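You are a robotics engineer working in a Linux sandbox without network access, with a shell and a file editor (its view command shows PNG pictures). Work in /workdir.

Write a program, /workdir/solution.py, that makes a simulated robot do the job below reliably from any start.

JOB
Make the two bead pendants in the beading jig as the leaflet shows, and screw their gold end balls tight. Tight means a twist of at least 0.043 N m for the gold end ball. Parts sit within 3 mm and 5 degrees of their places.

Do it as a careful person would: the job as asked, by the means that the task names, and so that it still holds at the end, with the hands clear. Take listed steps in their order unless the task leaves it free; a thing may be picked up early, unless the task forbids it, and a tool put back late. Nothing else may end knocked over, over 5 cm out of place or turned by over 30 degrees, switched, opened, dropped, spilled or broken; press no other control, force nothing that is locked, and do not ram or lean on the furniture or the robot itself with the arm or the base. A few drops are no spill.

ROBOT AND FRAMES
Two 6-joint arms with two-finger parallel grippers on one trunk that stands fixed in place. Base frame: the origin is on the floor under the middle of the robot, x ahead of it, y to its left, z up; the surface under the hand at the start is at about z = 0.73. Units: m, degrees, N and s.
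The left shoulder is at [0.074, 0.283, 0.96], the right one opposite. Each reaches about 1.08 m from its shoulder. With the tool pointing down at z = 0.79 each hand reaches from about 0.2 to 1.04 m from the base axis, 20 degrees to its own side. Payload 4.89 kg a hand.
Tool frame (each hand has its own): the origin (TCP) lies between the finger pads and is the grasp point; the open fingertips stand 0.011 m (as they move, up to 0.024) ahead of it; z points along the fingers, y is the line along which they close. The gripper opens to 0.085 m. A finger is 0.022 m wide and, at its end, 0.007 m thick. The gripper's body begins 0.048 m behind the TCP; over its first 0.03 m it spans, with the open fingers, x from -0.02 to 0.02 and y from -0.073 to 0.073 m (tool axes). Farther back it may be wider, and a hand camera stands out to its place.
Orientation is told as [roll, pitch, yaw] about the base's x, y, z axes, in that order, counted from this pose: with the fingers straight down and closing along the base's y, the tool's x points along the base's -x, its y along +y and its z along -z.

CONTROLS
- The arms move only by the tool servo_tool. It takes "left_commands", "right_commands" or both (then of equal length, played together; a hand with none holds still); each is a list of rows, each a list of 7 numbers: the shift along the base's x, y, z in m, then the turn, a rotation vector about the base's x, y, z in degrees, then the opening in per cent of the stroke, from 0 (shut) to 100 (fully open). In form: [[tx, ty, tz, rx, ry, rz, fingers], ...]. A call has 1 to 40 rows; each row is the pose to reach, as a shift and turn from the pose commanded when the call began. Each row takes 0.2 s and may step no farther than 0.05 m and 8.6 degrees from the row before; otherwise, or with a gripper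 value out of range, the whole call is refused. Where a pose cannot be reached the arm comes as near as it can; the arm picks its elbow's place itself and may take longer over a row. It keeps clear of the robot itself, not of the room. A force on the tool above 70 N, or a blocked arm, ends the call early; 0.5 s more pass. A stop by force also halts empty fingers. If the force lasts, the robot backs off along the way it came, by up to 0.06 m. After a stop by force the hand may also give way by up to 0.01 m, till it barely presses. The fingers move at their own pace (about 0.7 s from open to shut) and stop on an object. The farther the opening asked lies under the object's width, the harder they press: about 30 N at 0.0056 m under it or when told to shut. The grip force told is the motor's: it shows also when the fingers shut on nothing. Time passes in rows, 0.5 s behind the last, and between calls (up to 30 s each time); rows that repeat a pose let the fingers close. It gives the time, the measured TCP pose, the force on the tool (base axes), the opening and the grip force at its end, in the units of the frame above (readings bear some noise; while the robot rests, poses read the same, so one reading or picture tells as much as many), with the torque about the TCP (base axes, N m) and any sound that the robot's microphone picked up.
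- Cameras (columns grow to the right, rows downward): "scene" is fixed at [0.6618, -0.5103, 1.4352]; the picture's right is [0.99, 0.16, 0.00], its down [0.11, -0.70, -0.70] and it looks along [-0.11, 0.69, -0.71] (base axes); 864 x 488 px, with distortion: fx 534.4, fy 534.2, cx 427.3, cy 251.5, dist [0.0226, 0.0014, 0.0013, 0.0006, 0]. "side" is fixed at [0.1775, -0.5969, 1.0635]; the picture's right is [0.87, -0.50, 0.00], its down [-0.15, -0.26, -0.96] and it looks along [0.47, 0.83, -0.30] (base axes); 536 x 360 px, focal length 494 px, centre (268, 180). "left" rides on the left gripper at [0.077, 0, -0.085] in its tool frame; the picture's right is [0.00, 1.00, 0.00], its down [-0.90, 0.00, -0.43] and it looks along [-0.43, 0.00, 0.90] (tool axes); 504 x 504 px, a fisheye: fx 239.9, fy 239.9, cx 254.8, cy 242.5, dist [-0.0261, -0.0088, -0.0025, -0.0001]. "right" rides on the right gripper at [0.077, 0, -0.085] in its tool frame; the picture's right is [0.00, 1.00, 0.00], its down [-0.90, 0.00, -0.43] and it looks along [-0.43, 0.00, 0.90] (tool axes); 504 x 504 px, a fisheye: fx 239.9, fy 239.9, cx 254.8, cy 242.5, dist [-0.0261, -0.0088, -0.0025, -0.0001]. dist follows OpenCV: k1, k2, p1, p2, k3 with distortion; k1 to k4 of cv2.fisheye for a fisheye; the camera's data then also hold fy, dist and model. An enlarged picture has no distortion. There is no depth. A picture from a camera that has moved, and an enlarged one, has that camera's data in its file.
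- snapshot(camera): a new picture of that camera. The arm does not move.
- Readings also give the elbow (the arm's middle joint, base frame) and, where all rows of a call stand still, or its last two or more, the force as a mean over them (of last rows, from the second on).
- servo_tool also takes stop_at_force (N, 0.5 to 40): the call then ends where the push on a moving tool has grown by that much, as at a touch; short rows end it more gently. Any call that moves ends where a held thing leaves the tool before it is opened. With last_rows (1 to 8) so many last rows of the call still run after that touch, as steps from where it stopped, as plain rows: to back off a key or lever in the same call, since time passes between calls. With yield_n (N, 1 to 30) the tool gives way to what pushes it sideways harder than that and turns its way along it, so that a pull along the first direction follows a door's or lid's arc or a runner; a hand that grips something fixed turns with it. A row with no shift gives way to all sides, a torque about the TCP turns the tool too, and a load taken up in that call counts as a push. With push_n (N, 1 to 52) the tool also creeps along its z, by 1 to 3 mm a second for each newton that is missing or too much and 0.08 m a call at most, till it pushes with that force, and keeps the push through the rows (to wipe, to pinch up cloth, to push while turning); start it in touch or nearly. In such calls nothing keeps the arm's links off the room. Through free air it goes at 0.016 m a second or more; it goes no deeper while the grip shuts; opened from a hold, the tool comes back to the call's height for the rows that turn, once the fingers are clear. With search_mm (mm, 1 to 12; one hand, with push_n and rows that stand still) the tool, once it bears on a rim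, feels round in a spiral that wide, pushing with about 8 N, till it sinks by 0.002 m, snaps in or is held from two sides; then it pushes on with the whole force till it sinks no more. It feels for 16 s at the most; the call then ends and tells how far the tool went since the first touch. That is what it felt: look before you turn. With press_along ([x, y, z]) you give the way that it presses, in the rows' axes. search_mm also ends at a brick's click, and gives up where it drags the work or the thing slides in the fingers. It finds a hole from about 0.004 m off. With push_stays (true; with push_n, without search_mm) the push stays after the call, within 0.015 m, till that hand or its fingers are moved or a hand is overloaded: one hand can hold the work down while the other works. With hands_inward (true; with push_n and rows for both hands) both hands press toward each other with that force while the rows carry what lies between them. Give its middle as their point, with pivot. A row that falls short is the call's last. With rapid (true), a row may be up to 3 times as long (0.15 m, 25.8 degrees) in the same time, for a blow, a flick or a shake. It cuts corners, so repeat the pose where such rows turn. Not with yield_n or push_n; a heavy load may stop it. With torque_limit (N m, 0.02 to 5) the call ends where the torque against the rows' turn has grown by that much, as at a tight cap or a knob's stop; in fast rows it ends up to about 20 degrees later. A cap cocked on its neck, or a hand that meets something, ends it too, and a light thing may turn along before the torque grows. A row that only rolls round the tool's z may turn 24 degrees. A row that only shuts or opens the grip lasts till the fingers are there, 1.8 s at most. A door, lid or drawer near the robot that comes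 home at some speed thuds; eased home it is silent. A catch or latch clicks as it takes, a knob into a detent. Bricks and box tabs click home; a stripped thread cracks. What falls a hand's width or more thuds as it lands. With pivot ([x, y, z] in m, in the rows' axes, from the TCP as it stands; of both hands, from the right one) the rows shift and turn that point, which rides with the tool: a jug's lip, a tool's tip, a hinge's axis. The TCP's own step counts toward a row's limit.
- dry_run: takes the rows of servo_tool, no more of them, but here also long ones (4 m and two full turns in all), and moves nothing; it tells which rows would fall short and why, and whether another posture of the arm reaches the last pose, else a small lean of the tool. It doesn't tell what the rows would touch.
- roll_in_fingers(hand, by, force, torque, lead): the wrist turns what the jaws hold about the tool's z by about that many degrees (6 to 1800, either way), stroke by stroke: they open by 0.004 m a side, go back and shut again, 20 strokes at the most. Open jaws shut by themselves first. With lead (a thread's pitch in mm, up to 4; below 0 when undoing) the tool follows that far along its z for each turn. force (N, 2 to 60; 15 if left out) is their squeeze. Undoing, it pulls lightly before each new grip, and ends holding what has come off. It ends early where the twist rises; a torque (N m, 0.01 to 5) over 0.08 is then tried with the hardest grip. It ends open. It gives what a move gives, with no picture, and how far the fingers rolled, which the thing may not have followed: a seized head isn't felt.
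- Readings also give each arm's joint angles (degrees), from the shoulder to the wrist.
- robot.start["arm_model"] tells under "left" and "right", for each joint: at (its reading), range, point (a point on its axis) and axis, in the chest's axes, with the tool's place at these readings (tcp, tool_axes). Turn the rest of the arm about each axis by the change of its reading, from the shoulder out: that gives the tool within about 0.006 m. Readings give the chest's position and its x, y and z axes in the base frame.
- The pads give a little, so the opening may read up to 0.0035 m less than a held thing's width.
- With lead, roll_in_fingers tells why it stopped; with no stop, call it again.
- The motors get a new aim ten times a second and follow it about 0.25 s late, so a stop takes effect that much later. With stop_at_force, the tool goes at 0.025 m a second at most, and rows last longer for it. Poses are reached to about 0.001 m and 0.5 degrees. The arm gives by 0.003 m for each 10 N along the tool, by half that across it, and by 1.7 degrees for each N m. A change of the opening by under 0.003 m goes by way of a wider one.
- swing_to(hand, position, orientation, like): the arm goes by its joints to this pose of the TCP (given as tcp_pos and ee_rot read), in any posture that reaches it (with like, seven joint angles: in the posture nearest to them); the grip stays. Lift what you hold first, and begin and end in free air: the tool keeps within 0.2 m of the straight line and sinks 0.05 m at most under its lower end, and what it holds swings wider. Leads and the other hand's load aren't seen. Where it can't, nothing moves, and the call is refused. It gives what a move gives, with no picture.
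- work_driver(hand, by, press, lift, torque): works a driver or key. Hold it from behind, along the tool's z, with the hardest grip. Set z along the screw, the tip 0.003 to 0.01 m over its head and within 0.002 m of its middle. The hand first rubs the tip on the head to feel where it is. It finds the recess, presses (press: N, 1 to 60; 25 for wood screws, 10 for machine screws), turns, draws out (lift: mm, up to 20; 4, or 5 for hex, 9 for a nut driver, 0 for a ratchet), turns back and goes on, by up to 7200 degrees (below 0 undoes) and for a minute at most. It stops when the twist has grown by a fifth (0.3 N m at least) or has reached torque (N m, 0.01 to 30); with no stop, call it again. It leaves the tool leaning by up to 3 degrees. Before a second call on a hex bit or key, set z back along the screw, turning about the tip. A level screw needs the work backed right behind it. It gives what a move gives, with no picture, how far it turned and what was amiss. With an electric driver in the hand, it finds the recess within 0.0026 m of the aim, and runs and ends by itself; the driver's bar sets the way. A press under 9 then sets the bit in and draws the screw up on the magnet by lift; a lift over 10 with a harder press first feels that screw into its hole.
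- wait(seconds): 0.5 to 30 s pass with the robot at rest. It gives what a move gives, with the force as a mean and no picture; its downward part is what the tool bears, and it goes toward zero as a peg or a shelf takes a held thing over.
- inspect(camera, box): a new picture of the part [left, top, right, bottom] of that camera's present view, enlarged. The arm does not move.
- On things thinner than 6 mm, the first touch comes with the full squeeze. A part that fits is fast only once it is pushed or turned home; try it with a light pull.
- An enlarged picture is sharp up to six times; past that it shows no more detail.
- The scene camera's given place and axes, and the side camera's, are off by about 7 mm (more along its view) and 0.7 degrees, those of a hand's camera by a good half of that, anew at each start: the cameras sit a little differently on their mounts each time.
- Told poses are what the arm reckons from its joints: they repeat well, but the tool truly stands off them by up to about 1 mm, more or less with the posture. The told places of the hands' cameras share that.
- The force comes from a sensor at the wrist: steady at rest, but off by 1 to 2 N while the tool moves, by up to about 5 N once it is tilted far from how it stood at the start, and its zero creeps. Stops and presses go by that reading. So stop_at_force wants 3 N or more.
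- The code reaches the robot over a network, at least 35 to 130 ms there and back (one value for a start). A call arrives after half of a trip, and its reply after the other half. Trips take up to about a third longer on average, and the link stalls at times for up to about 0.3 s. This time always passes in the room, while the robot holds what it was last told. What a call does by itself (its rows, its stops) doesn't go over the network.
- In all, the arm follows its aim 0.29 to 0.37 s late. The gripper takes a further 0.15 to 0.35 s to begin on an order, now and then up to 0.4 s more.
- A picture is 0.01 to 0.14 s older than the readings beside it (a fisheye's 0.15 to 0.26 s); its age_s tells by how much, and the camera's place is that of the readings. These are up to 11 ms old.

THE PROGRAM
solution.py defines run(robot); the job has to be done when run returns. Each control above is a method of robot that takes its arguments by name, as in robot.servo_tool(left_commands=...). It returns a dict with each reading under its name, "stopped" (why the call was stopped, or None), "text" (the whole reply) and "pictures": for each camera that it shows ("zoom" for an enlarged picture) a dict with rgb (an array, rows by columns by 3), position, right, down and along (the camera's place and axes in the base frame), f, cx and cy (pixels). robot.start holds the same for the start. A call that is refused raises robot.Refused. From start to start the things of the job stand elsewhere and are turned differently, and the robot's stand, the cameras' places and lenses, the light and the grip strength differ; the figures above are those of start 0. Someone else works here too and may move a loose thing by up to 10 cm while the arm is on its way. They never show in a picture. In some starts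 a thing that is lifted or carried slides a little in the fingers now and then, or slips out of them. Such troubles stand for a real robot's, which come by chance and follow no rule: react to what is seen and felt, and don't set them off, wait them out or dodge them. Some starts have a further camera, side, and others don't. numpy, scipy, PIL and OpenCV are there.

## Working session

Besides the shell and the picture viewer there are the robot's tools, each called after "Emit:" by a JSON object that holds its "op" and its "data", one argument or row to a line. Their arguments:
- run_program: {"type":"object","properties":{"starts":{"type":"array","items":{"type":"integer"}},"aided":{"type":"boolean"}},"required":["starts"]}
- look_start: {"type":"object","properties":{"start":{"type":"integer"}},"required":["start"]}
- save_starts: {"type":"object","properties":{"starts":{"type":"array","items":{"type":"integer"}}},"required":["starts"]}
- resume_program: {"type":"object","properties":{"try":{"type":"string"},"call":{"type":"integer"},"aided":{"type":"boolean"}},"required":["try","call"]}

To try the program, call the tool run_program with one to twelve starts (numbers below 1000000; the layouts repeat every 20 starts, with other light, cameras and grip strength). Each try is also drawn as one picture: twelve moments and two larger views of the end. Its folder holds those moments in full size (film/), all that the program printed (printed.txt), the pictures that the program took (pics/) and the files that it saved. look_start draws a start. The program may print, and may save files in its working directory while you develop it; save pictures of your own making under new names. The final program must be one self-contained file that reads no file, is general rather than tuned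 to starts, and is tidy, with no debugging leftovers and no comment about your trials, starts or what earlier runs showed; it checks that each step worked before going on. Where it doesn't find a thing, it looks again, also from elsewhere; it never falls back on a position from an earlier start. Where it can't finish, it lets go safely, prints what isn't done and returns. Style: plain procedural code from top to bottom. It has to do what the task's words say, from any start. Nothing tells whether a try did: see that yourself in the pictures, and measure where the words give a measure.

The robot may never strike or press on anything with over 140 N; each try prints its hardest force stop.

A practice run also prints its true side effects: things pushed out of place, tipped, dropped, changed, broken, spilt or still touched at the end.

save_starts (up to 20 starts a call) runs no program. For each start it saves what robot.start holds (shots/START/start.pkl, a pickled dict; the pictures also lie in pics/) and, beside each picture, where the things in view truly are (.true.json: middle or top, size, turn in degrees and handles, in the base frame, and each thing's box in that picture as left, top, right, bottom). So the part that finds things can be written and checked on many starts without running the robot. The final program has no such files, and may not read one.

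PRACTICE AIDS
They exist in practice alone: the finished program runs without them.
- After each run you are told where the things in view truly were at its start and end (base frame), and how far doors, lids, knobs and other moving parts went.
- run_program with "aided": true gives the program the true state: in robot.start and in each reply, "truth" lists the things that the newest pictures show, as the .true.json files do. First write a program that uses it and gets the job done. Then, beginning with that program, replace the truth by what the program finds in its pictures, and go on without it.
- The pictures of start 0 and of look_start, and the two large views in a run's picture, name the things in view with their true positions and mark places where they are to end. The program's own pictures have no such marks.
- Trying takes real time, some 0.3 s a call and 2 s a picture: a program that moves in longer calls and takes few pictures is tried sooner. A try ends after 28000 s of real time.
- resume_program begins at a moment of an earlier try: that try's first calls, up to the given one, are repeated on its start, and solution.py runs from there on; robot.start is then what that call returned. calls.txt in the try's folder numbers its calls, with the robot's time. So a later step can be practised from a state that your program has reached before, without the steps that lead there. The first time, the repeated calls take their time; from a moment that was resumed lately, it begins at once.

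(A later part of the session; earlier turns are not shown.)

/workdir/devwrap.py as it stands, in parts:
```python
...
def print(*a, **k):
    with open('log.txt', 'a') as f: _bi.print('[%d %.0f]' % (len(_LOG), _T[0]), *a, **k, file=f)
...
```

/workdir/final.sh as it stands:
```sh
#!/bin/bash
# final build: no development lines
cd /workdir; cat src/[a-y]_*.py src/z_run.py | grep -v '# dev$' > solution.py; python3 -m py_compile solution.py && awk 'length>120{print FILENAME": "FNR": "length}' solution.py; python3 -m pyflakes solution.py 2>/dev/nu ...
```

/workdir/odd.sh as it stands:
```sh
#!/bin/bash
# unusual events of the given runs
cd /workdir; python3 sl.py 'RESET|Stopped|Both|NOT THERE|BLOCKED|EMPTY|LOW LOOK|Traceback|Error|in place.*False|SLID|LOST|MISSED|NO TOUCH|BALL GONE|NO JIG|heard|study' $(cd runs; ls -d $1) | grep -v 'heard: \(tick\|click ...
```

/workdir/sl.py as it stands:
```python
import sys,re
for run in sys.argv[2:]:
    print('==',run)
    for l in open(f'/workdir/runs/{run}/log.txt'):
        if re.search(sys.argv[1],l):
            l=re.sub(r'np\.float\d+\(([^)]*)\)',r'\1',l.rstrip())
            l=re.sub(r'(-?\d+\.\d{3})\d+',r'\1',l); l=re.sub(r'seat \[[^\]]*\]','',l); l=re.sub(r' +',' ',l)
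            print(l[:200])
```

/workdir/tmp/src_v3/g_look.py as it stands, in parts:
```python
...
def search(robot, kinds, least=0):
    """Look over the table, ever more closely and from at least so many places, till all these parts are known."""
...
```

```bash
cd /workdir && sed -i 's/in place\.\*False/in place \\w+ False/' odd.sh && ./odd.sh '040_*' | cut -c1-170; python3 - <<'EOF'
import glob,re,collections
for tag,pat in (('in hand',r'in hand (\w+) ([\d.]+)'),):
    D=collections.defaultdict(list)
    for f in glob.glob('/workdir/runs/040_*/log.txt'):
        for l in open(f):
            m=re.search(pat,l)
            if m: D[m[1]].append((float(m[2]),f.split('/')[-2][9:]))
    for k,v in D.items(): print(tag,k,len(v),sorted(v)[:5])
EOF
```

```text
== 040_start1003
[103 136] LOW LOOK FAILED False None
[446 707] Both pendants are made and their end balls are tight.
== 040_start1030
[185 246] SLID cream [0.001 0.000 0.017]
[196 266] study cream [ 0.544 -0.015 0.739 ] 0 0 0.88 [True, True, True] TRUE cream [0.545, -0.016, 0.739] tilt 0 yaw 113.0
[433 684] Both pendants are made and their end balls are tight.
== 040_start1033
[106 127] LOW LOOK FAILED False None
[442 665] Both pendants are made and their end balls are tight.
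== 040_start1047
[444 691] Both pendants are made and their end balls are tight.
== 040_start1052
[439 707] Both pendants are made and their end balls are tight.
== 040_start1059
[75 87] SLID bar [ 0.007 -0.000 0.057]
[106 134] SLID bar None
[467 761] Both pendants are made and their end balls are tight.
== 040_start1071
[428 655] Both pendants are made and their end balls are tight.
== 040_start1078
[271 361] EMPTY 0.0
[298 392] RESET gold [0.721 0.439 0.737 ] 0 0 0.94 [-4.115 90. ] [-4.115 90. ] [0. 0. 0.018] [0.557 0.257 0.738] room 0.075 0.070 TRUE gold e [0.721, 
[442 718] Both pendants are made and their end balls are tight.
== 040_start1081
[423 656] Both pendants are made and their end balls are tight.
== 040_start1082
[422 686] Both pendants are made and their end balls are tight.
== 040_start1098
[281 387] RESET gold [0.721 0.439 0.737 ] 0 0 0.97 [-4.216 90. ] [-4.216 90. ] [0. 0. 0.018] [0.558 0.256 0.738] room 0.076 0.069 TRUE gold e [0.721, 
[366 573] LOW LOOK FAILED False None
[465 754] Both pendants are made and their end balls are tight.
== 040_start57
[433 715] Both pendants are made and their end balls are tight.
in hand bar 76 [(0.25, '1059'), (0.47, '1030'), (0.47, '57'), (0.5, '1098'), (0.51, '1071')]
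in hand silver 48 [(0.58, '1033'), (0.59, '1033'), (0.61, '1078'), (0.61, '1078'), (0.62, '1059')]
in hand black 24 [(0.51, '1059'), (0.57, '1071'), (0.58, '1098'), (0.59, '1033'), (0.6, '1078')]
in hand teal 48 [(0.56, '1047'), (0.57, '1047'), (0.6, '1081'), (0.61, '1003'), (0.61, '1003')]
in hand orange 24 [(0.56, '1078'), (0.59, '1081'), (0.6, '1078'), (0.61, '1098'), (0.62, '1003')]
in hand cream 26 [(0.52, '1030'), (0.56, '1030'), (0.58, '1030'), (0.59, '1030'), (0.59, '1047')]
in hand red 24 [(0.55, '1078'), (0.62, '1033'), (0.62, '1078'), (0.62, '57'), (0.63, '1081')]
in hand blue 24 [(0.56, '1047'), (0.58, '1047'), (0.58, '1059'), (0.59, '1003'), (0.6, '1033')]
in hand gold 48 [(0.69, '1071'), (0.69, '1071'), (0.7, '1003'), (0.71, '1003'), (0.72, '1003')]
```

```bash
cd /workdir && for x in "040_start1003 LOW" "040_start1033 LOW" "040_start1098 LOW" "040_start1078 EMPTY" "040_start1059 SLID"; do set -- $x; echo "== $1"; python3 sl.py '.' $1 | grep -B4 -A6 "$2" | cut -c1-150; done
```

```text
== 040_start1003
[97 127] in place bar True 0.553 [-0.212 0.001 0. ] True
[97 127] STEP ('left', 'silver')
[99 129] seen silver [0.571 0.093 0.735 ] 0.87 0 0
[101 131] yaw 20.0 room 0.011
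[103 136] LOW LOOK FAILED False None
[106 138] seen silver [0.485 0.141 0.735 ] 0.74 0 0
[108 141] seen silver [ 0.530 -0.045 0.735 ] 0.85 0 0
[110 143] yaw 0.0 room 0.025
[112 147] seen silver [ 0.531 -0.045 0.735 ] 0.8 0 0
[112 147] low look [ 0.457 -0.003 0. ] 0.800
[116 152] in hand silver 0.81 [-0.488 0.383 -0.000] gap 0.014 TRUE silver [ 0.1 0. 20.7] tilt 0 yaw -142.0
== 040_start1033
[100 119] in place bar True 0.469 [ 1.266 -0.243 0. ] True
[100 119] STEP ('left', 'silver')
[102 121] seen silver [0.460 0.051 0.735 ] 0.78 0 0
[104 123] yaw 20.0 room 0.011
[106 127] LOW LOOK FAILED False None
[109 129] seen silver [0.442 0.109 0.735 ] 0.75 0 0
[113 132] seen silver [0.441 0.109 0.735 ] 0.82 0 0
[115 134] yaw 0.0 room 0.016
[117 138] seen silver [0.442 0.109 0.735 ] 0.82 0 0
[117 138] low look [ 0.221 -0.208 0. ] 0.818
[121 142] in hand silver 0.86 [-0.948 0.173 -0.000] gap 0.013 TRUE silver [ 0.3 0.2 21.1] tilt 0 yaw -25.0
== 040_start1098
[360 562] in place gold True 0.921 [-0.340 0.648 0. ] False
[360 562] STEP ('right', 'gold')
[362 567] seen gold [0.643 0.020 0.737 ] 0.93 0 0
[364 569] yaw 0.0 room 0.030
[366 573] LOW LOOK FAILED False None
[369 576] seen gold [ 0.670 -0.062 0.737 ] 0.93 0 0
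[373 578] seen gold [ 0.670 -0.062 0.737 ] 0.92 0 0
[375 580] yaw 0.0 room 0.022
[377 584] seen gold [ 0.671 -0.062 0.737 ] 0.94 0 0
[377 584] low look [0.460 0.000 0. ] 0.938
[381 589] in hand gold 0.87 [-0.247 -0.399 0. ] gap 0.013 TRUE gold e [ 1.2 0.1 18.6] tilt 0 yaw 178.0
== 040_start1078
[264 351] seen silver [0.589 0.024 0.735 ] 0.7 0 0
[266 352] yaw 0.0 room 0.035
[268 356] seen silver [0.589 0.024 0.735 ] 0.68 0 0
[268 356] low look [-0.463 -0.000 0. ] 0.675
[271 361] EMPTY 0.0
[276 364] seen silver [0.592 0.086 0.735 ] 0.58 0 0
[278 367] seen silver [0.592 0.086 0.735 ] 0.69 0 0
[280 369] yaw 0.0 room 0.040
[282 373] seen silver [0.592 0.087 0.735 ] 0.65 0 0
[282 373] low look [-0.463 0.203 0. ] 0.649
[286 377] in hand silver 0.85 [0.000 0.193 0. ] gap 0.013 TRUE silver [-0.3 -0.1 21.4] tilt 0 yaw -68.0
== 040_start1059
[66 73] STEP ('left', 'bar')
[68 76] name_bar [0.740 0.271] 0.892 [0.740 0.271 0.756 ] 0.931 [ 0.739 0.247 -1.5 ]
[72 82] in hand bar 0.89 [-0.222 0.203 0.000] gap 0.003 TRUE pendan [ 1.6 0.5 30.1] tilt 0 yaw -92.0
[75 87] in hand bar 0.52 [ 6.993 -0.680 0.001] gap 0.003 TRUE pendan [ 1.1 0.4 44.3] tilt 0 yaw -97.0
[75 87] SLID bar [ 0.007 -0.000 0.057]
[77 94] * left [0.741, 0.271, 0.827] 0.003 [-0.1, 0.1, 1.5] stopped in row 18 (left hand): the force on the tool changed by as much as was asked; the 
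[81 98] name_bar [0.740 0.271] 0.879 [0.740 0.271 0.756 ] 0.918 [ 0.739 0.247 -1.5 ]
[85 104] in hand bar 0.89 [-0.221 0.403 0.000] gap 0.003 TRUE pendan [ 1.2 -0.5 29.8] tilt 0 yaw -102.0
[88 109] in hand bar 0.57 [-0.667 0.409 -0.002] gap 0.003 TRUE pendan [ 0.4 0.1 29.6] tilt 0 yaw -100.0
[91 112] in hand bar 0.66 [-0.221 0.203 -0.001] gap 0.003 TRUE pendan [ 0.1 -0.2 29.8] tilt 0 yaw -100.0
[94 118] * left [0.738, 0.132, 0.819] 0.003 [-0.2, 0.2, 1.3] stopped in row 8 (left hand): the force on the tool changed by as much as was asked; the 
--
[97 122] STEP ('right', 'bar')
[99 123] name_bar [0.738 0.223] 0.885 [0.739 0.223 0.756 ] 0.928 [ 0.739 0.247 -1.5 ]
[103 129] in hand bar 0.89 [-0.444 0.206 -0.000] gap 0.003 TRUE pendan [ 1. 0.1 30.3] tilt 0 yaw -92.0
[106 134] in hand bar 0.25 [-2.498 -5.199 0.018] gap 0.003 TRUE pendan [ 1.2 0.1 49.4] tilt 0 yaw -91.0
[106 134] SLID bar None
[108 142] * left [0.739, 0.223, 0.832] 0.003 [0.0, -0.4, 0.2] stopped in row 16 (left hand): the force on the tool changed by as much as was asked; th
[112 146] name_bar [0.739 0.223] 0.882 [0.739 0.223 0.756 ] 0.942 [ 0.739 0.247 -1.5 ]
[116 152] in hand bar 0.89 [-0.221 0.203 0.000] gap 0.003 TRUE pendan [ 1.3 0.2 30. ] tilt 0 yaw -92.0
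[119 157] in hand bar 0.7 [-0.222 0.403 0.002] gap 0.003 TRUE pendan [ 1.5 0.1 29.7] tilt 0 yaw -102.0
[122 160] in hand bar 0.71 [-0.222 0.203 0.001] gap 0.003 TRUE pendan [ 1.5 0.2 30.2] tilt 0 yaw -102.0
[125 166] * left [0.738, 0.06, 0.819] 0.003 [0.0, 0.3, 0.7] stopped in row 8 (left hand): the force on the tool changed by as much as was asked; the c
```

```bash
cd /workdir && ./final.sh && diff tmp/final_v3.py solution.py; cp solution.py tmp/final_v4.py; rm -rf tmp/src_v4; cp -r src tmp/src_v4
```

```text
1273 solution.py
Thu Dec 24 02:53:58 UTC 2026
1188a1189,1196
> def slot_covered(view, hand, side):
>     """Whether the dark slot looks about as bright as the jig's top around it."""
>     def shade(offsets):
>         return np.median(sample(view, at_height(slot_of(hand, side) + offsets @ flat(jig[hand][2]).T, JIG_TOP))[0])
> 
>     return shade(grid((-0.001, -0.005), (0.002, 0.01), 0.0005)) > 0.75 * shade(0.012 * ways(24)[None])
> 
> 
1194a1203,1204
>     if kind == "bar" and felt and slot_covered(view, hand, side):    # in glare the flange blends into the jig's top
>         return True
```

Emit:
{"op": "run_program", "data": {
  "starts": [91,92,93,102,103,104,105,106,107,108,109,110]
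}}

```text
start 91: the program ran to its end; ended at 700 s after 438 calls; force stops 0; side effects: none; picture: runs/041_start91/film.png
truly, at the start (base frame, m): pendant bar middle [0.65, 0.269, 0.783], turned -91.0 degrees; silver spacer bead middle [0.483, 0.037, 0.735], turned 53.0 degrees; teal barrel bead middle [0.477, 0.184, 0.737], turned 159.0 degrees; cream round bead middle [0.524, 0.014, 0.739], turned 128.0 degrees; teal barrel bead middle [0.622, 0.332, 0.737], turned 44.0 degrees; silver spacer bead middle [0.738, 0.077, 0.735], turned 17.0 degrees; pendant bar middle [0.649, 0.221, 0.783], turned -91.0 degrees; black drum bead middle [0.593, -0.142, 0.736], turned 126.0 degrees; orange round bead middle [0.525, 0.082, 0.738], turned -9.0 degrees; red melon bead middle [0.713, 0.284, 0.739], turned -57.0 degrees; blue barrel bead middle [0.643, -0.153, 0.739], turned -15.0 degrees; gold end ball middle [0.474, 0.1, 0.737], turned -159.0 degrees; gold end ball middle [0.701, -0.026, 0.737], turned -52.0 degrees; findings block middle [0.65, 0.245, 0.741], turned -91.0 degrees; purple barrel bead middle [0.543, 0.168, 0.737], turned -90.0 degrees; green round bead middle [0.613, -0.099, 0.738], turned -90.0 degrees
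truly, at the end (base frame, m): pendant bar middle [0.638, 0.061, 0.79], turned -94.0 degrees; silver spacer bead middle [0.638, 0.132, 0.768], turned 49.0 degrees; teal barrel bead middle [0.638, 0.132, 0.78], turned 154.0 degrees; cream round bead middle [0.638, 0.132, 0.796], turned 123.0 degrees; teal barrel bead middle [0.638, 0.132, 0.812], turned 29.0 degrees; silver spacer bead middle [0.638, 0.132, 0.824], turned -18.0 degrees; pendant bar middle [0.638, 0.133, 0.79], turned -94.0 degrees; black drum bead middle [0.638, 0.06, 0.769], turned 105.0 degrees; orange round bead middle [0.638, 0.061, 0.784], turned -13.0 degrees; red melon bead middle [0.638, 0.061, 0.801], turned -61.0 degrees; blue barrel bead middle [0.638, 0.061, 0.82], turned -19.0 degrees; gold end ball middle [0.638, 0.061, 0.837], turned -159.0 degrees; gold end ball middle [0.638, 0.133, 0.837], turned -48.0 degrees; brass thumb nut middle [0.543, -0.463, 0.738], turned -90.0 degrees; copper sheet middle [0.568, -0.283, 0.747], turned -90.0 degrees; purple barrel bead middle [0.543, 0.168, 0.737], turned -90.0 degrees
Both pendants are made and their end balls are tight.

start 92: the program ran to its end; ended at 766 s after 447 calls; force stops 0; side effects: none; picture: runs/041_start92/film.png
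truly, at the start (base frame, m): pendant bar middle [0.589, 0.283, 0.783], turned -117.0 degrees; silver spacer bead middle [0.739, 0.095, 0.735], turned 127.0 degrees; teal barrel bead middle [0.52, 0.089, 0.737], turned 173.0 degrees; cream round bead middle [0.692, -0.085, 0.739], turned 60.0 degrees; teal barrel bead middle [0.473, 0.303, 0.737], turned 138.0 degrees; silver spacer bead middle [0.546, 0.052, 0.735], turned -51.0 degrees; pendant bar middle [0.567, 0.241, 0.783], turned -117.0 degrees; black drum bead middle [0.557, -0.177, 0.736], turned -92.0 degrees; orange round bead middle [0.493, 0.262, 0.738], turned 27.0 degrees; red melon bead middle [0.708, 0.143, 0.739], turned -77.0 degrees; blue barrel bead middle [0.527, -0.069, 0.739], turned 106.0 degrees; gold end ball middle [0.444, 0.072, 0.737], turned -38.0 degrees; gold end ball middle [0.481, 0.063, 0.737], turned -61.0 degrees; findings block middle [0.578, 0.262, 0.741], turned -117.0 degrees; copper sheet middle [0.568, -0.283, 0.747], turned -90.0 degrees; guide plate middle [0.668, -0.283, 0.751], turned -90.0 degrees
truly, at the end (base frame, m): pendant bar middle [0.638, 0.133, 0.79], turned -94.0 degrees; silver spacer bead middle [0.638, 0.133, 0.768], turned 123.0 degrees; teal barrel bead middle [0.638, 0.133, 0.78], turned 179.0 degrees; cream round bead middle [0.638, 0.132, 0.796], turned 57.0 degrees; teal barrel bead middle [0.638, 0.133, 0.812], turned 134.0 degrees; silver spacer bead middle [0.638, 0.133, 0.824], turned -55.0 degrees; pendant bar middle [0.638, 0.061, 0.79], turned -94.0 degrees; black drum bead middle [0.638, 0.06, 0.769], turned -96.0 degrees; orange round bead middle [0.638, 0.061, 0.784], turned 43.0 degrees; red melon bead middle [0.638, 0.061,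 0.801], turned -52.0 degrees; blue barrel bead middle [0.638, 0.061, 0.82], turned 104.0 degrees; gold end ball middle [0.638, 0.133, 0.837], turned -40.0 degrees; gold end ball middle [0.638, 0.061, 0.837], turned -66.0 degrees; brass thumb nut middle [0.543, -0.463, 0.738], turned -90.0 degrees; findings block middle [0.578, 0.262, 0.741], turned -117.0 degrees; copper sheet middle [0.568, -0.283, 0.747], turned -90.0 degrees
Both pendants are made and their end balls are tight.

start 93: the program ran to its end; ended at 737 s after 467 calls; force stops 0; side effects: none; picture: runs/041_start93/film.png
truly, at the start (base frame, m): pendant bar middle [0.628, 0.287, 0.783], turned -65.0 degrees; silver spacer bead middle [0.461, 0.051, 0.735], turned -32.0 degrees; teal barrel bead middle [0.513, 0.116, 0.737], turned 4.0 degrees; cream round bead middle [0.416, -0.129, 0.739], turned 179.0 degrees; teal barrel bead middle [0.533, 0.365, 0.737], turned -113.0 degrees; silver spacer bead middle [0.58, -0.038, 0.735], turned 107.0 degrees; pendant bar middle [0.649, 0.244, 0.783], turned -65.0 degrees; black drum bead middle [0.566, 0.053, 0.736], turned -73.0 degrees; orange round bead middle [0.483, 0.17, 0.738], turned 117.0 degrees; red melon bead middle [0.374, 0.199, 0.739], turned 63.0 degrees; blue barrel bead middle [0.507, 0.053, 0.739], turned 80.0 degrees; gold end ball middle [0.554, 0.283, 0.737], turned -15.0 degrees; gold end ball middle [0.479, 0.091, 0.737], turned 143.0 degrees; green round bead middle [0.613, -0.099, 0.738], turned -90.0 degrees; findings block middle [0.639, 0.266, 0.741], turned -65.0 degrees; bead pattern card middle [0.783, 0.45, 0.856], turned -76.0 degrees
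truly, at the end (base frame, m): pendant bar middle [0.638, 0.133, 0.79], turned -94.0 degrees; silver spacer bead middle [0.638, 0.133, 0.768], turned -53.0 degrees; teal barrel bead middle [0.638, 0.132, 0.78], turned 4.0 degrees; cream round bead middle [0.638, 0.133, 0.796], turned 179.0 degrees; teal barrel bead middle [0.638, 0.132, 0.812], turned -113.0 degrees; silver spacer bead middle [0.638, 0.133, 0.824], turned 113.0 degrees; pendant bar middle [0.638, 0.06, 0.79], turned -94.0 degrees; black drum bead middle [0.638, 0.06, 0.769], turned -15.0 degrees; orange round bead middle [0.638, 0.06, 0.784], turned 116.0 degrees; red melon bead middle [0.638, 0.06, 0.801], turned 66.0 degrees; blue barrel bead middle [0.638, 0.06, 0.82], turned 89.0 degrees; gold end ball middle [0.638, 0.133, 0.837], turned -16.0 degrees; gold end ball middle [0.638, 0.06, 0.837], turned 142.0 degrees; brass thumb nut middle [0.543, -0.463, 0.738], turned -90.0 degrees; copper sheet middle [0.568, -0.283, 0.747], turned -90.0 degrees; findings block middle [0.639, 0.266, 0.741], turned -65.0 degrees
Both pendants are made and their end balls are tight.

start 102: the program ran to its end; ended at 701 s after 431 calls; force stops 0; side effects: none; picture: runs/041_start102/film.png
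truly, at the start (base frame, m): pendant bar middle [0.776, 0.302, 0.783], turned -82.0 degrees; silver spacer bead middle [0.489, -0.085, 0.735], turned -52.0 degrees; teal barrel bead middle [0.72, 0.38, 0.737], turned 96.0 degrees; cream round bead middle [0.636, -0.044, 0.739], turned 50.0 degrees; teal barrel bead middle [0.633, 0.347, 0.737], turned 31.0 degrees; silver spacer bead middle [0.576, 0.014, 0.735], turned -19.0 degrees; pendant bar middle [0.783, 0.255, 0.783], turned -82.0 degrees; black drum bead middle [0.651, 0.247, 0.736], turned 138.0 degrees; orange round bead middle [0.821, 0.139, 0.738], turned -120.0 degrees; red melon bead middle [0.704, 0.267, 0.739], turned -91.0 degrees; blue barrel bead middle [0.752, -0.021, 0.739], turned -138.0 degrees; gold end ball middle [0.806, 0.058, 0.737], turned -77.0 degrees; gold end ball middle [0.632, 0.107, 0.737], turned -93.0 degrees; findings block middle [0.78, 0.278, 0.741], turned -82.0 degrees; bead pattern card middle [0.907, 0.464, 0.856], turned -103.0 degrees; green round bead middle [0.713, -0.099, 0.738], turned -90.0 degrees
truly, at the end (base frame, m): pendant bar middle [0.738, 0.061, 0.79], turned -93.0 degrees; silver spacer bead middle [0.739, 0.133, 0.824], turned -55.0 degrees; teal barrel bead middle [0.738, 0.133, 0.78], turned 91.0 degrees; cream round bead middle [0.738, 0.133, 0.796], turned 46.0 degrees; teal barrel bead middle [0.738, 0.133, 0.812], turned 27.0 degrees; silver spacer bead middle [0.738, 0.133, 0.768], turned -26.0 degrees; pendant bar middle [0.738, 0.133, 0.79], turned -94.0 degrees; black drum bead middle [0.738, 0.06, 0.769], turned 135.0 degrees; orange round bead middle [0.738, 0.061, 0.784], turned -93.0 degrees; red melon bead middle [0.738, 0.061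, 0.801], turned -104.0 degrees; blue barrel bead middle [0.738, 0.061, 0.82], turned -91.0 degrees; gold end ball middle [0.738, 0.061, 0.837], turned -111.0 degrees; gold end ball middle [0.738, 0.133, 0.837], turned -97.0 degrees; brass thumb nut middle [0.643, -0.463, 0.738], turned -90.0 degrees; copper sheet middle [0.668, -0.283, 0.747], turned -90.0 degrees; purple barrel bead middle [0.643, 0.168, 0.737], turned -90.0 degrees
Both pendants are made and their end balls are tight.

start 103: the program ran to its end; ended at 723 s after 444 calls; force stops 0; side effects: none; picture: runs/041_start103/film.png
truly, at the start (base frame, m): pendant bar middle [0.558, 0.267, 0.783], turned -55.0 degrees; silver spacer bead middle [0.572, 0.093, 0.735], turned -90.0 degrees; teal barrel bead middle [0.737, 0.329, 0.737], turned -88.0 degrees; cream round bead middle [0.726, 0.188, 0.739], turned 136.0 degrees; teal barrel bead middle [0.58, 0.015, 0.737], turned -141.0 degrees; silver spacer bead middle [0.531, -0.046, 0.735], turned -142.0 degrees; pendant bar middle [0.585, 0.228, 0.783], turned -55.0 degrees; black drum bead middle [0.547, -0.105, 0.736], turned -28.0 degrees; orange round bead middle [0.481, 0.239, 0.738], turned -25.0 degrees; red melon bead middle [0.719, 0.113, 0.739], turned -22.0 degrees; blue barrel bead middle [0.439, -0.067, 0.739], turned 159.0 degrees; gold end ball middle [0.511, 0.045, 0.737], turned 112.0 degrees; gold end ball middle [0.691, -0.011, 0.737], turned -127.0 degrees; findings block middle [0.571, 0.247, 0.741], turned -55.0 degrees; green round bead middle [0.613, -0.099, 0.738], turned -90.0 degrees; purple barrel bead middle [0.543, 0.168, 0.737], turned -90.0 degrees
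truly, at the end (base frame, m): pendant bar middle [0.638, 0.132, 0.79], turned -94.0 degrees; silver spacer bead middle [0.638, 0.132, 0.768], turned -114.0 degrees; teal barrel bead middle [0.638, 0.132, 0.78], turned -72.0 degrees; cream round bead middle [0.638, 0.132, 0.796], turned 133.0 degrees; teal barrel bead middle [0.638, 0.132, 0.812], turned -164.0 degrees; silver spacer bead middle [0.638, 0.132, 0.824], turned -145.0 degrees; pendant bar middle [0.638, 0.06, 0.79], turned -94.0 degrees; black drum bead middle [0.638, 0.06, 0.769], turned -30.0 degrees; orange round bead middle [0.639, 0.06, 0.784], turned -29.0 degrees; red melon bead middle [0.639, 0.06, 0.801], turned 15.0 degrees; blue barrel bead middle [0.639, 0.06, 0.82], turned 154.0 degrees; gold end ball middle [0.638, 0.06, 0.837], turned 108.0 degrees; gold end ball middle [0.638, 0.132, 0.837], turned -119.0 degrees; brass thumb nut middle [0.543, -0.463, 0.738], turned -90.0 degrees; findings block middle [0.571, 0.247, 0.741], turned -55.0 degrees; copper sheet middle [0.568, -0.283, 0.747], turned -90.0 degrees
Both pendants are made and their end balls are tight.

start 104: the program ran to its end; ended at 675 s after 442 calls; force stops 0; side effects: none; picture: runs/041_start104/film.png
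truly, at the start (base frame, m): pendant bar middle [0.686, 0.28, 0.783], turned -104.0 degrees; silver spacer bead middle [0.691, -0.133, 0.735], turned 105.0 degrees; teal barrel bead middle [0.509, 0.262, 0.737], turned -111.0 degrees; cream round bead middle [0.727, 0.008, 0.739], turned -117.0 degrees; teal barrel bead middle [0.633, 0.39, 0.737], turned -64.0 degrees; silver spacer bead middle [0.713, 0.059, 0.735], turned 8.0 degrees; pendant bar middle [0.674, 0.233, 0.783], turned -104.0 degrees; black drum bead middle [0.585, -0.173, 0.736], turned 162.0 degrees; orange round bead middle [0.449, 0.208, 0.738], turned -2.0 degrees; red melon bead middle [0.707, 0.173, 0.739], turned -91.0 degrees; blue barrel bead middle [0.547, 0.208, 0.739], turned 16.0 degrees; gold end ball middle [0.522, 0.339, 0.737], turned 110.0 degrees; gold end ball middle [0.675, -0.03, 0.737], turned -131.0 degrees; green round bead middle [0.613, -0.099, 0.738], turned -90.0 degrees; bead pattern card middle [0.791, 0.482, 0.856], turned -86.0 degrees; copper sheet middle [0.568, -0.283, 0.747], turned -90.0 degrees
truly, at the end (base frame, m): pendant bar middle [0.638, 0.133, 0.79], turned -94.0 degrees; silver spacer bead middle [0.638, 0.132, 0.768], turned 112.0 degrees; teal barrel bead middle [0.638, 0.133, 0.812], turned -116.0 degrees; cream round bead middle [0.638, 0.133, 0.796], turned -118.0 degrees; teal barrel bead middle [0.638, 0.133, 0.78], turned -69.0 degrees; silver spacer bead middle [0.638, 0.133, 0.824], turned -26.0 degrees; pendant bar middle [0.638, 0.06, 0.79], turned -94.0 degrees; black drum bead middle [0.637, 0.061, 0.769], turned 157.0 degrees; orange round bead middle [0.638, 0.061, 0.784], turned -6.0 degrees; red melon bead middle [0.638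, 0.06, 0.801], turned -97.0 degrees; blue barrel bead middle [0.638, 0.061, 0.82], turned -37.0 degrees; gold end ball middle [0.638, 0.06, 0.837], turned 106.0 degrees; gold end ball middle [0.638, 0.133, 0.837], turned -135.0 degrees; brass thumb nut middle [0.543, -0.463, 0.738], turned -90.0 degrees; copper sheet middle [0.568, -0.283, 0.747], turned -90.0 degrees; purple barrel bead middle [0.543, 0.168, 0.737], turned -90.0 degrees
Both pendants are made and their end balls are tight.

start 105: the program ran to its end; ended at 716 s after 489 calls; force stops 0; side effects: none; picture: runs/041_start105/film.png
truly, at the start (base frame, m): pendant bar middle [0.573, 0.404, 0.783], turned -98.0 degrees; silver spacer bead middle [0.68, 0.045, 0.735], turned 80.0 degrees; teal barrel bead middle [0.687, 0.417, 0.737], turned -41.0 degrees; cream round bead middle [0.736, 0.191, 0.739], turned -19.0 degrees; teal barrel bead middle [0.463, 0.417, 0.737], turned -141.0 degrees; silver spacer bead middle [0.757, -0.038, 0.735], turned -1.0 degrees; pendant bar middle [0.566, 0.356, 0.783], turned -98.0 degrees; black drum bead middle [0.656, -0.038, 0.736], turned -60.0 degrees; orange round bead middle [0.5, 0.139, 0.738], turned -41.0 degrees; red melon bead middle [0.462, 0.301, 0.739], turned 19.0 degrees; blue barrel bead middle [0.722, 0.063, 0.739], turned -23.0 degrees; gold end ball middle [0.559, 0.137, 0.737], turned -156.0 degrees; gold end ball middle [0.462, 0.168, 0.737], turned -101.0 degrees; green round bead middle [0.613, 0.001, 0.738], turned -90.0 degrees; findings block middle [0.569, 0.38, 0.741], turned -98.0 degrees; bead pattern card middle [0.727, 0.569, 0.856], turned -87.0 degrees
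truly, at the end (base frame, m): pendant bar middle [0.638, 0.232, 0.79], turned -94.0 degrees; silver spacer bead middle [0.639, 0.232, 0.768], turned 79.0 degrees; teal barrel bead middle [0.638, 0.232, 0.812], turned -41.0 degrees; cream round bead middle [0.639, 0.232, 0.796], turned -60.0 degrees; teal barrel bead middle [0.638, 0.232, 0.78], turned -142.0 degrees; silver spacer bead middle [0.638, 0.232, 0.824], turned -1.0 degrees; pendant bar middle [0.638, 0.16, 0.79], turned -94.0 degrees; black drum bead middle [0.638, 0.16, 0.769], turned -68.0 degrees; orange round bead middle [0.639, 0.16, 0.784], turned -41.0 degrees; red melon bead middle [0.639, 0.16, 0.801], turned 20.0 degrees; blue barrel bead middle [0.639, 0.16, 0.82], turned -23.0 degrees; gold end ball middle [0.638, 0.232, 0.837], turned -157.0 degrees; gold end ball middle [0.638, 0.16, 0.837], turned -102.0 degrees; findings block middle [0.569, 0.38, 0.741], turned -98.0 degrees; brass thumb nut middle [0.543, -0.363, 0.738], turned -90.0 degrees; purple barrel bead middle [0.543, 0.268, 0.737], turned -90.0 degrees
Both pendants are made and their end balls are tight.

start 106: the program ran to its end; ended at 759 s after 451 calls; force stops 0; side effects: none; picture: runs/041_start106/film.png
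truly, at the start (base frame, m): pendant bar middle [0.635, 0.299, 0.783], turned -96.0 degrees; silver spacer bead middle [0.573, -0.08, 0.735], turned -166.0 degrees; teal barrel bead middle [0.613, 0.353, 0.737], turned -35.0 degrees; cream round bead middle [0.485, -0.039, 0.739], turned 162.0 degrees; teal barrel bead middle [0.491, 0.275, 0.737], turned 27.0 degrees; silver spacer bead middle [0.484, -0.145, 0.735], turned -78.0 degrees; pendant bar middle [0.63, 0.252, 0.783], turned -96.0 degrees; black drum bead middle [0.384, -0.055, 0.736], turned -34.0 degrees; orange round bead middle [0.518, 0.223, 0.738], turned -143.0 degrees; red melon bead middle [0.618, 0.412, 0.739], turned 70.0 degrees; blue barrel bead middle [0.542, -0.148, 0.739], turned 105.0 degrees; gold end ball middle [0.563, 0.102, 0.737], turned -136.0 degrees; gold end ball middle [0.682, -0.051, 0.737], turned -112.0 degrees; green round bead middle [0.613, -0.099, 0.738], turned -90.0 degrees; pendant leaflet middle [0.855, 0.043, 0.863], turned -96.0 degrees; findings block middle [0.632, 0.276, 0.741], turned -96.0 degrees
truly, at the end (base frame, m): pendant bar middle [0.638, 0.133, 0.79], turned -94.0 degrees; silver spacer bead middle [0.638, 0.132, 0.824], turned -160.0 degrees; teal barrel bead middle [0.638, 0.133, 0.78], turned 21.0 degrees; cream round bead middle [0.639, 0.133, 0.796], turned 155.0 degrees; teal barrel bead middle [0.638, 0.133, 0.812], turned 21.0 degrees; silver spacer bead middle [0.638, 0.132, 0.768], turned -81.0 degrees; pendant bar middle [0.638, 0.061, 0.79], turned -94.0 degrees; black drum bead middle [0.637, 0.06, 0.769], turned -41.0 degrees; orange round bead middle [0.638, 0.061, 0.784], turned -151.0 degrees; red melon bead middle [0.638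, 0.061, 0.801], turned 60.0 degrees; blue barrel bead middle [0.638, 0.06, 0.82], turned 99.0 degrees; gold end ball middle [0.638, 0.133, 0.837], turned -143.0 degrees; gold end ball middle [0.638, 0.061, 0.837], turned -119.0 degrees; brass thumb nut middle [0.543, -0.463, 0.738], turned -90.0 degrees; copper sheet middle [0.568, -0.283, 0.747], turned -90.0 degrees; findings block middle [0.632, 0.276, 0.741], turned -96.0 degrees
Both pendants are made and their end balls are tight.

start 107: the program ran to its end; ended at 693 s after 457 calls; force stops 0; side effects: none; picture: runs/041_start107/film.png
truly, at the start (base frame, m): pendant bar middle [0.609, 0.322, 0.783], turned -53.0 degrees; silver spacer bead middle [0.53, 0.037, 0.735], turned 94.0 degrees; teal barrel bead middle [0.558, 0.216, 0.737], turned 93.0 degrees; cream round bead middle [0.581, -0.038, 0.739], turned -165.0 degrees; teal barrel bead middle [0.524, 0.12, 0.737], turned 84.0 degrees; silver spacer bead middle [0.427, 0.021, 0.735], turned -119.0 degrees; pendant bar middle [0.638, 0.283, 0.783], turned -53.0 degrees; black drum bead middle [0.451, -0.11, 0.736], turned -62.0 degrees; orange round bead middle [0.627, 0.216, 0.738], turned -156.0 degrees; red melon bead middle [0.715, 0.026, 0.739], turned -160.0 degrees; blue barrel bead middle [0.742, -0.175, 0.739], turned 21.0 degrees; gold end ball middle [0.577, 0.037, 0.737], turned -77.0 degrees; gold end ball middle [0.568, 0.107, 0.737], turned -14.0 degrees; findings block middle [0.624, 0.302, 0.741], turned -53.0 degrees; purple barrel bead middle [0.543, 0.168, 0.737], turned -90.0 degrees; green round bead middle [0.613, -0.099, 0.738], turned -90.0 degrees
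truly, at the end (base frame, m): pendant bar middle [0.638, 0.132, 0.79], turned -94.0 degrees; silver spacer bead middle [0.638, 0.132, 0.768], turned 126.0 degrees; teal barrel bead middle [0.638, 0.133, 0.812], turned 89.0 degrees; cream round bead middle [0.638, 0.132, 0.796], turned -167.0 degrees; teal barrel bead middle [0.638, 0.132, 0.78], turned 80.0 degrees; silver spacer bead middle [0.639, 0.132, 0.824], turned -117.0 degrees; pendant bar middle [0.638, 0.06, 0.79], turned -94.0 degrees; black drum bead middle [0.638, 0.06, 0.769], turned -72.0 degrees; orange round bead middle [0.638, 0.06, 0.784], turned 153.0 degrees; red melon bead middle [0.638, 0.061, 0.801], turned -163.0 degrees; blue barrel bead middle [0.637, 0.06, 0.82], turned 17.0 degrees; gold end ball middle [0.638, 0.132, 0.837], turned -53.0 degrees; gold end ball middle [0.638, 0.06, 0.837], turned -2.0 degrees; brass thumb nut middle [0.543, -0.463, 0.738], turned -90.0 degrees; findings block middle [0.624, 0.302, 0.741], turned -53.0 degrees; copper sheet middle [0.568, -0.283, 0.747], turned -90.0 degrees
Both pendants are made and their end balls are tight.

start 108: the program ran to its end; ended at 676 s after 449 calls; force stops 0; side effects: none; picture: runs/041_start108/film.png
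truly, at the start (base frame, m): pendant bar middle [0.668, 0.317, 0.783], turned -118.0 degrees; silver spacer bead middle [0.561, 0.121, 0.735], turned -156.0 degrees; teal barrel bead middle [0.433, 0.13, 0.737], turned -107.0 degrees; cream round bead middle [0.678, -0.175, 0.739], turned 41.0 degrees; teal barrel bead middle [0.484, 0.171, 0.737], turned -96.0 degrees; silver spacer bead middle [0.657, -0.067, 0.735], turned 139.0 degrees; pendant bar middle [0.645, 0.275, 0.783], turned -118.0 degrees; black drum bead middle [0.501, -0.14, 0.736], turned 148.0 degrees; orange round bead middle [0.592, -0.046, 0.738], turned 165.0 degrees; red melon bead middle [0.761, 0.315, 0.739], turned 112.0 degrees; blue barrel bead middle [0.742, -0.103, 0.739], turned 98.0 degrees; gold end ball middle [0.586, 0.198, 0.737], turned -122.0 degrees; gold end ball middle [0.717, -0.061, 0.737], turned -40.0 degrees; green round bead middle [0.613, -0.099, 0.738], turned -90.0 degrees; findings block middle [0.656, 0.296, 0.741], turned -118.0 degrees; copper sheet middle [0.568, -0.283, 0.747], turned -90.0 degrees
truly, at the end (base frame, m): pendant bar middle [0.638, 0.132, 0.79], turned -94.0 degrees; silver spacer bead middle [0.638, 0.132, 0.824], turned -160.0 degrees; teal barrel bead middle [0.638, 0.132, 0.78], turned -112.0 degrees; cream round bead middle [0.638, 0.132, 0.796], turned 37.0 degrees; teal barrel bead middle [0.638, 0.132, 0.812], turned -101.0 degrees; silver spacer bead middle [0.639, 0.132, 0.768], turned 135.0 degrees; pendant bar middle [0.638, 0.06, 0.79], turned -94.0 degrees; black drum bead middle [0.638, 0.06, 0.769], turned 145.0 degrees; orange round bead middle [0.639, 0.06, 0.784], turned 161.0 degrees; red melon bead middle [0.638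, 0.06, 0.801], turned 109.0 degrees; blue barrel bead middle [0.638, 0.06, 0.82], turned 108.0 degrees; gold end ball middle [0.638, 0.132, 0.837], turned -115.0 degrees; gold end ball middle [0.638, 0.06, 0.837], turned -44.0 degrees; brass thumb nut middle [0.543, -0.463, 0.738], turned -90.0 degrees; copper sheet middle [0.568, -0.284, 0.747], turned -90.0 degrees; findings block middle [0.656, 0.296, 0.741], turned -118.0 degrees
Both pendants are made and their end balls are tight.

start 109: the program ran to its end; ended at 719 s after 435 calls; force stops 0; side effects: none; picture: runs/041_start109/film.png
truly, at the start (base frame, m): pendant bar middle [0.661, 0.293, 0.783], turned -101.0 degrees; silver spacer bead middle [0.684, -0.172, 0.735], turned 71.0 degrees; teal barrel bead middle [0.604, 0.372, 0.737], turned 172.0 degrees; cream round bead middle [0.542, -0.043, 0.739], turned -96.0 degrees; teal barrel bead middle [0.515, 0.094, 0.737], turned -58.0 degrees; silver spacer bead middle [0.727, 0.017, 0.735], turned 179.0 degrees; pendant bar middle [0.652, 0.246, 0.783], turned -101.0 degrees; black drum bead middle [0.648, -0.079, 0.736], turned 169.0 degrees; orange round bead middle [0.592, 0.289, 0.738], turned -62.0 degrees; red melon bead middle [0.705, 0.138, 0.739], turned 106.0 degrees; blue barrel bead middle [0.378, 0.111, 0.739], turned 156.0 degrees; gold end ball middle [0.728, 0.22, 0.737], turned 77.0 degrees; gold end ball middle [0.647, -0.022, 0.737], turned -128.0 degrees; findings block middle [0.656, 0.269, 0.741], turned -101.0 degrees; green round bead middle [0.613, -0.099, 0.738], turned -90.0 degrees; purple barrel bead middle [0.543, 0.168, 0.737], turned -90.0 degrees
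truly, at the end (base frame, m): pendant bar middle [0.638, 0.132, 0.79], turned -94.0 degrees; silver spacer bead middle [0.638, 0.132, 0.768], turned 62.0 degrees; teal barrel bead middle [0.638, 0.132, 0.78], turned 167.0 degrees; cream round bead middle [0.639, 0.133, 0.796], turned -101.0 degrees; teal barrel bead middle [0.638, 0.133, 0.812], turned -44.0 degrees; silver spacer bead middle [0.638, 0.133, 0.824], turned 175.0 degrees; pendant bar middle [0.638, 0.06, 0.79], turned -94.0 degrees; black drum bead middle [0.638, 0.061, 0.769], turned 163.0 degrees; orange round bead middle [0.637, 0.06, 0.784], turned -72.0 degrees; red melon bead middle [0.638, 0.06, 0.801], turned 103.0 degrees; blue barrel bead middle [0.638, 0.061, 0.82], turned 153.0 degrees; gold end ball middle [0.638, 0.132, 0.837], turned 73.0 degrees; gold end ball middle [0.638, 0.06, 0.837], turned -103.0 degrees; brass thumb nut middle [0.543, -0.463, 0.738], turned -90.0 degrees; copper sheet middle [0.568, -0.283, 0.747], turned -90.0 degrees; purple barrel bead middle [0.543, 0.168, 0.737], turned -90.0 degrees
Both pendants are made and their end balls are tight.

start 110: the program ran to its end; ended at 724 s after 449 calls; force stops 0; side effects: none; picture: runs/041_start110/film.png
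truly, at the start (base frame, m): pendant bar middle [0.715, 0.286, 0.783], turned -86.0 degrees; silver spacer bead middle [0.704, 0.132, 0.735], turned 110.0 degrees; teal barrel bead middle [0.528, 0.21, 0.737], turned -73.0 degrees; cream round bead middle [0.545, -0.015, 0.739], turned 114.0 degrees; teal barrel bead middle [0.59, 0.26, 0.737], turned -173.0 degrees; silver spacer bead middle [0.676, -0.021, 0.735], turned 7.0 degrees; pendant bar middle [0.719, 0.238, 0.783], turned -86.0 degrees; black drum bead middle [0.629, 0.205, 0.736], turned -146.0 degrees; orange round bead middle [0.47, 0.192, 0.738], turned -95.0 degrees; red melon bead middle [0.47, 0.273, 0.739], turned -73.0 degrees; blue barrel bead middle [0.538, 0.071, 0.739], turned -148.0 degrees; gold end ball middle [0.63, 0.274, 0.737], turned -2.0 degrees; gold end ball middle [0.478, 0.018, 0.737], turned 124.0 degrees; green round bead middle [0.613, -0.099, 0.738], turned -90.0 degrees; copper sheet middle [0.568, -0.283, 0.747], turned -90.0 degrees; guide plate middle [0.668, -0.283, 0.751], turned -90.0 degrees
truly, at the end (base frame, m): pendant bar middle [0.638, 0.133, 0.79], turned -94.0 degrees; silver spacer bead middle [0.638, 0.133, 0.768], turned 108.0 degrees; teal barrel bead middle [0.637, 0.133, 0.812], turned -46.0 degrees; cream round bead middle [0.638, 0.133, 0.796], turned 111.0 degrees; teal barrel bead middle [0.638, 0.133, 0.78], turned -176.0 degrees; silver spacer bead middle [0.638, 0.133, 0.824], turned 16.0 degrees; pendant bar middle [0.638, 0.06, 0.79], turned -94.0 degrees; black drum bead middle [0.638, 0.06, 0.769], turned 141.0 degrees; orange round bead middle [0.638, 0.06, 0.784], turned -100.0 degrees; red melon bead middle [0.638, 0.06, 0.801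], turned -76.0 degrees; blue barrel bead middle [0.638, 0.06, 0.82], turned -153.0 degrees; gold end ball middle [0.638, 0.06, 0.837], turned -5.0 degrees; gold end ball middle [0.638, 0.133, 0.837], turned 121.0 degrees; brass thumb nut middle [0.543, -0.463, 0.738], turned -90.0 degrees; copper sheet middle [0.568, -0.283, 0.747], turned -90.0 degrees; purple barrel bead middle [0.543, 0.168, 0.737], turned -90.0 degrees
Both pendants are made and their end balls are tight.
```

```bash
cd /workdir && cmp solution.py tmp/final_v4.py && echo same && ls runs/041_start105 && sed -n '1,6p;100,106p' runs/041_start105/calls.txt | cut -c1-220 && tail -12 runs/041_start105/calls.txt | cut -c1-220; grep -c "" runs/041_*/calls.txt; grep -il "thud\|crack\|left the" runs/041_*/calls.txt runs/041_*/printed.txt; grep -n "open(\|import \|truth\|# dev\|dbg" solution.py
```

```text
same
calls.txt
film
film.png
pics
printed.txt
solution.py
1 3.7 s servo_tool
2 7.4 s servo_tool
3 7.4 s snapshot
4 10.0 s servo_tool
5 10.1 s inspect
6 12.9 s servo_tool
100 110.2 s servo_tool
101 112.7 s servo_tool
102 113.6 s servo_tool
103 114.8 s servo_tool
104 114.9 s inspect
105 115.8 s servo_tool
106 118.2 s servo_tool
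478 701.6 s wait
479 702.6 s wait
480 703.7 s wait
481 704.5 s servo_tool
482 705.6 s wait
483 706.6 s wait
484 707.7 s wait
485 708.7 s wait
486 710.0 s servo_tool
487 711.1 s servo_tool
488 711.1 s inspect
489 715.6 s servo_tool
runs/041_start102/calls.txt:431
runs/041_start103/calls.txt:444
runs/041_start104/calls.txt:442
runs/041_start105/calls.txt:489
runs/041_start106/calls.txt:451
runs/041_start107/calls.txt:457
runs/041_start108/calls.txt:449
runs/041_start109/calls.txt:435
runs/041_start110/calls.txt:449
runs/041_start91/calls.txt:438
runs/041_start92/calls.txt:447
runs/041_start93/calls.txt:467
2:import cv2
3:import numpy as np
4:from scipy.ndimage import gaussian_filter1d, map_coordinates, maximum_filter
5:from scipy.optimize import least_squares
6:from scipy.spatial.transform import Rotation
```

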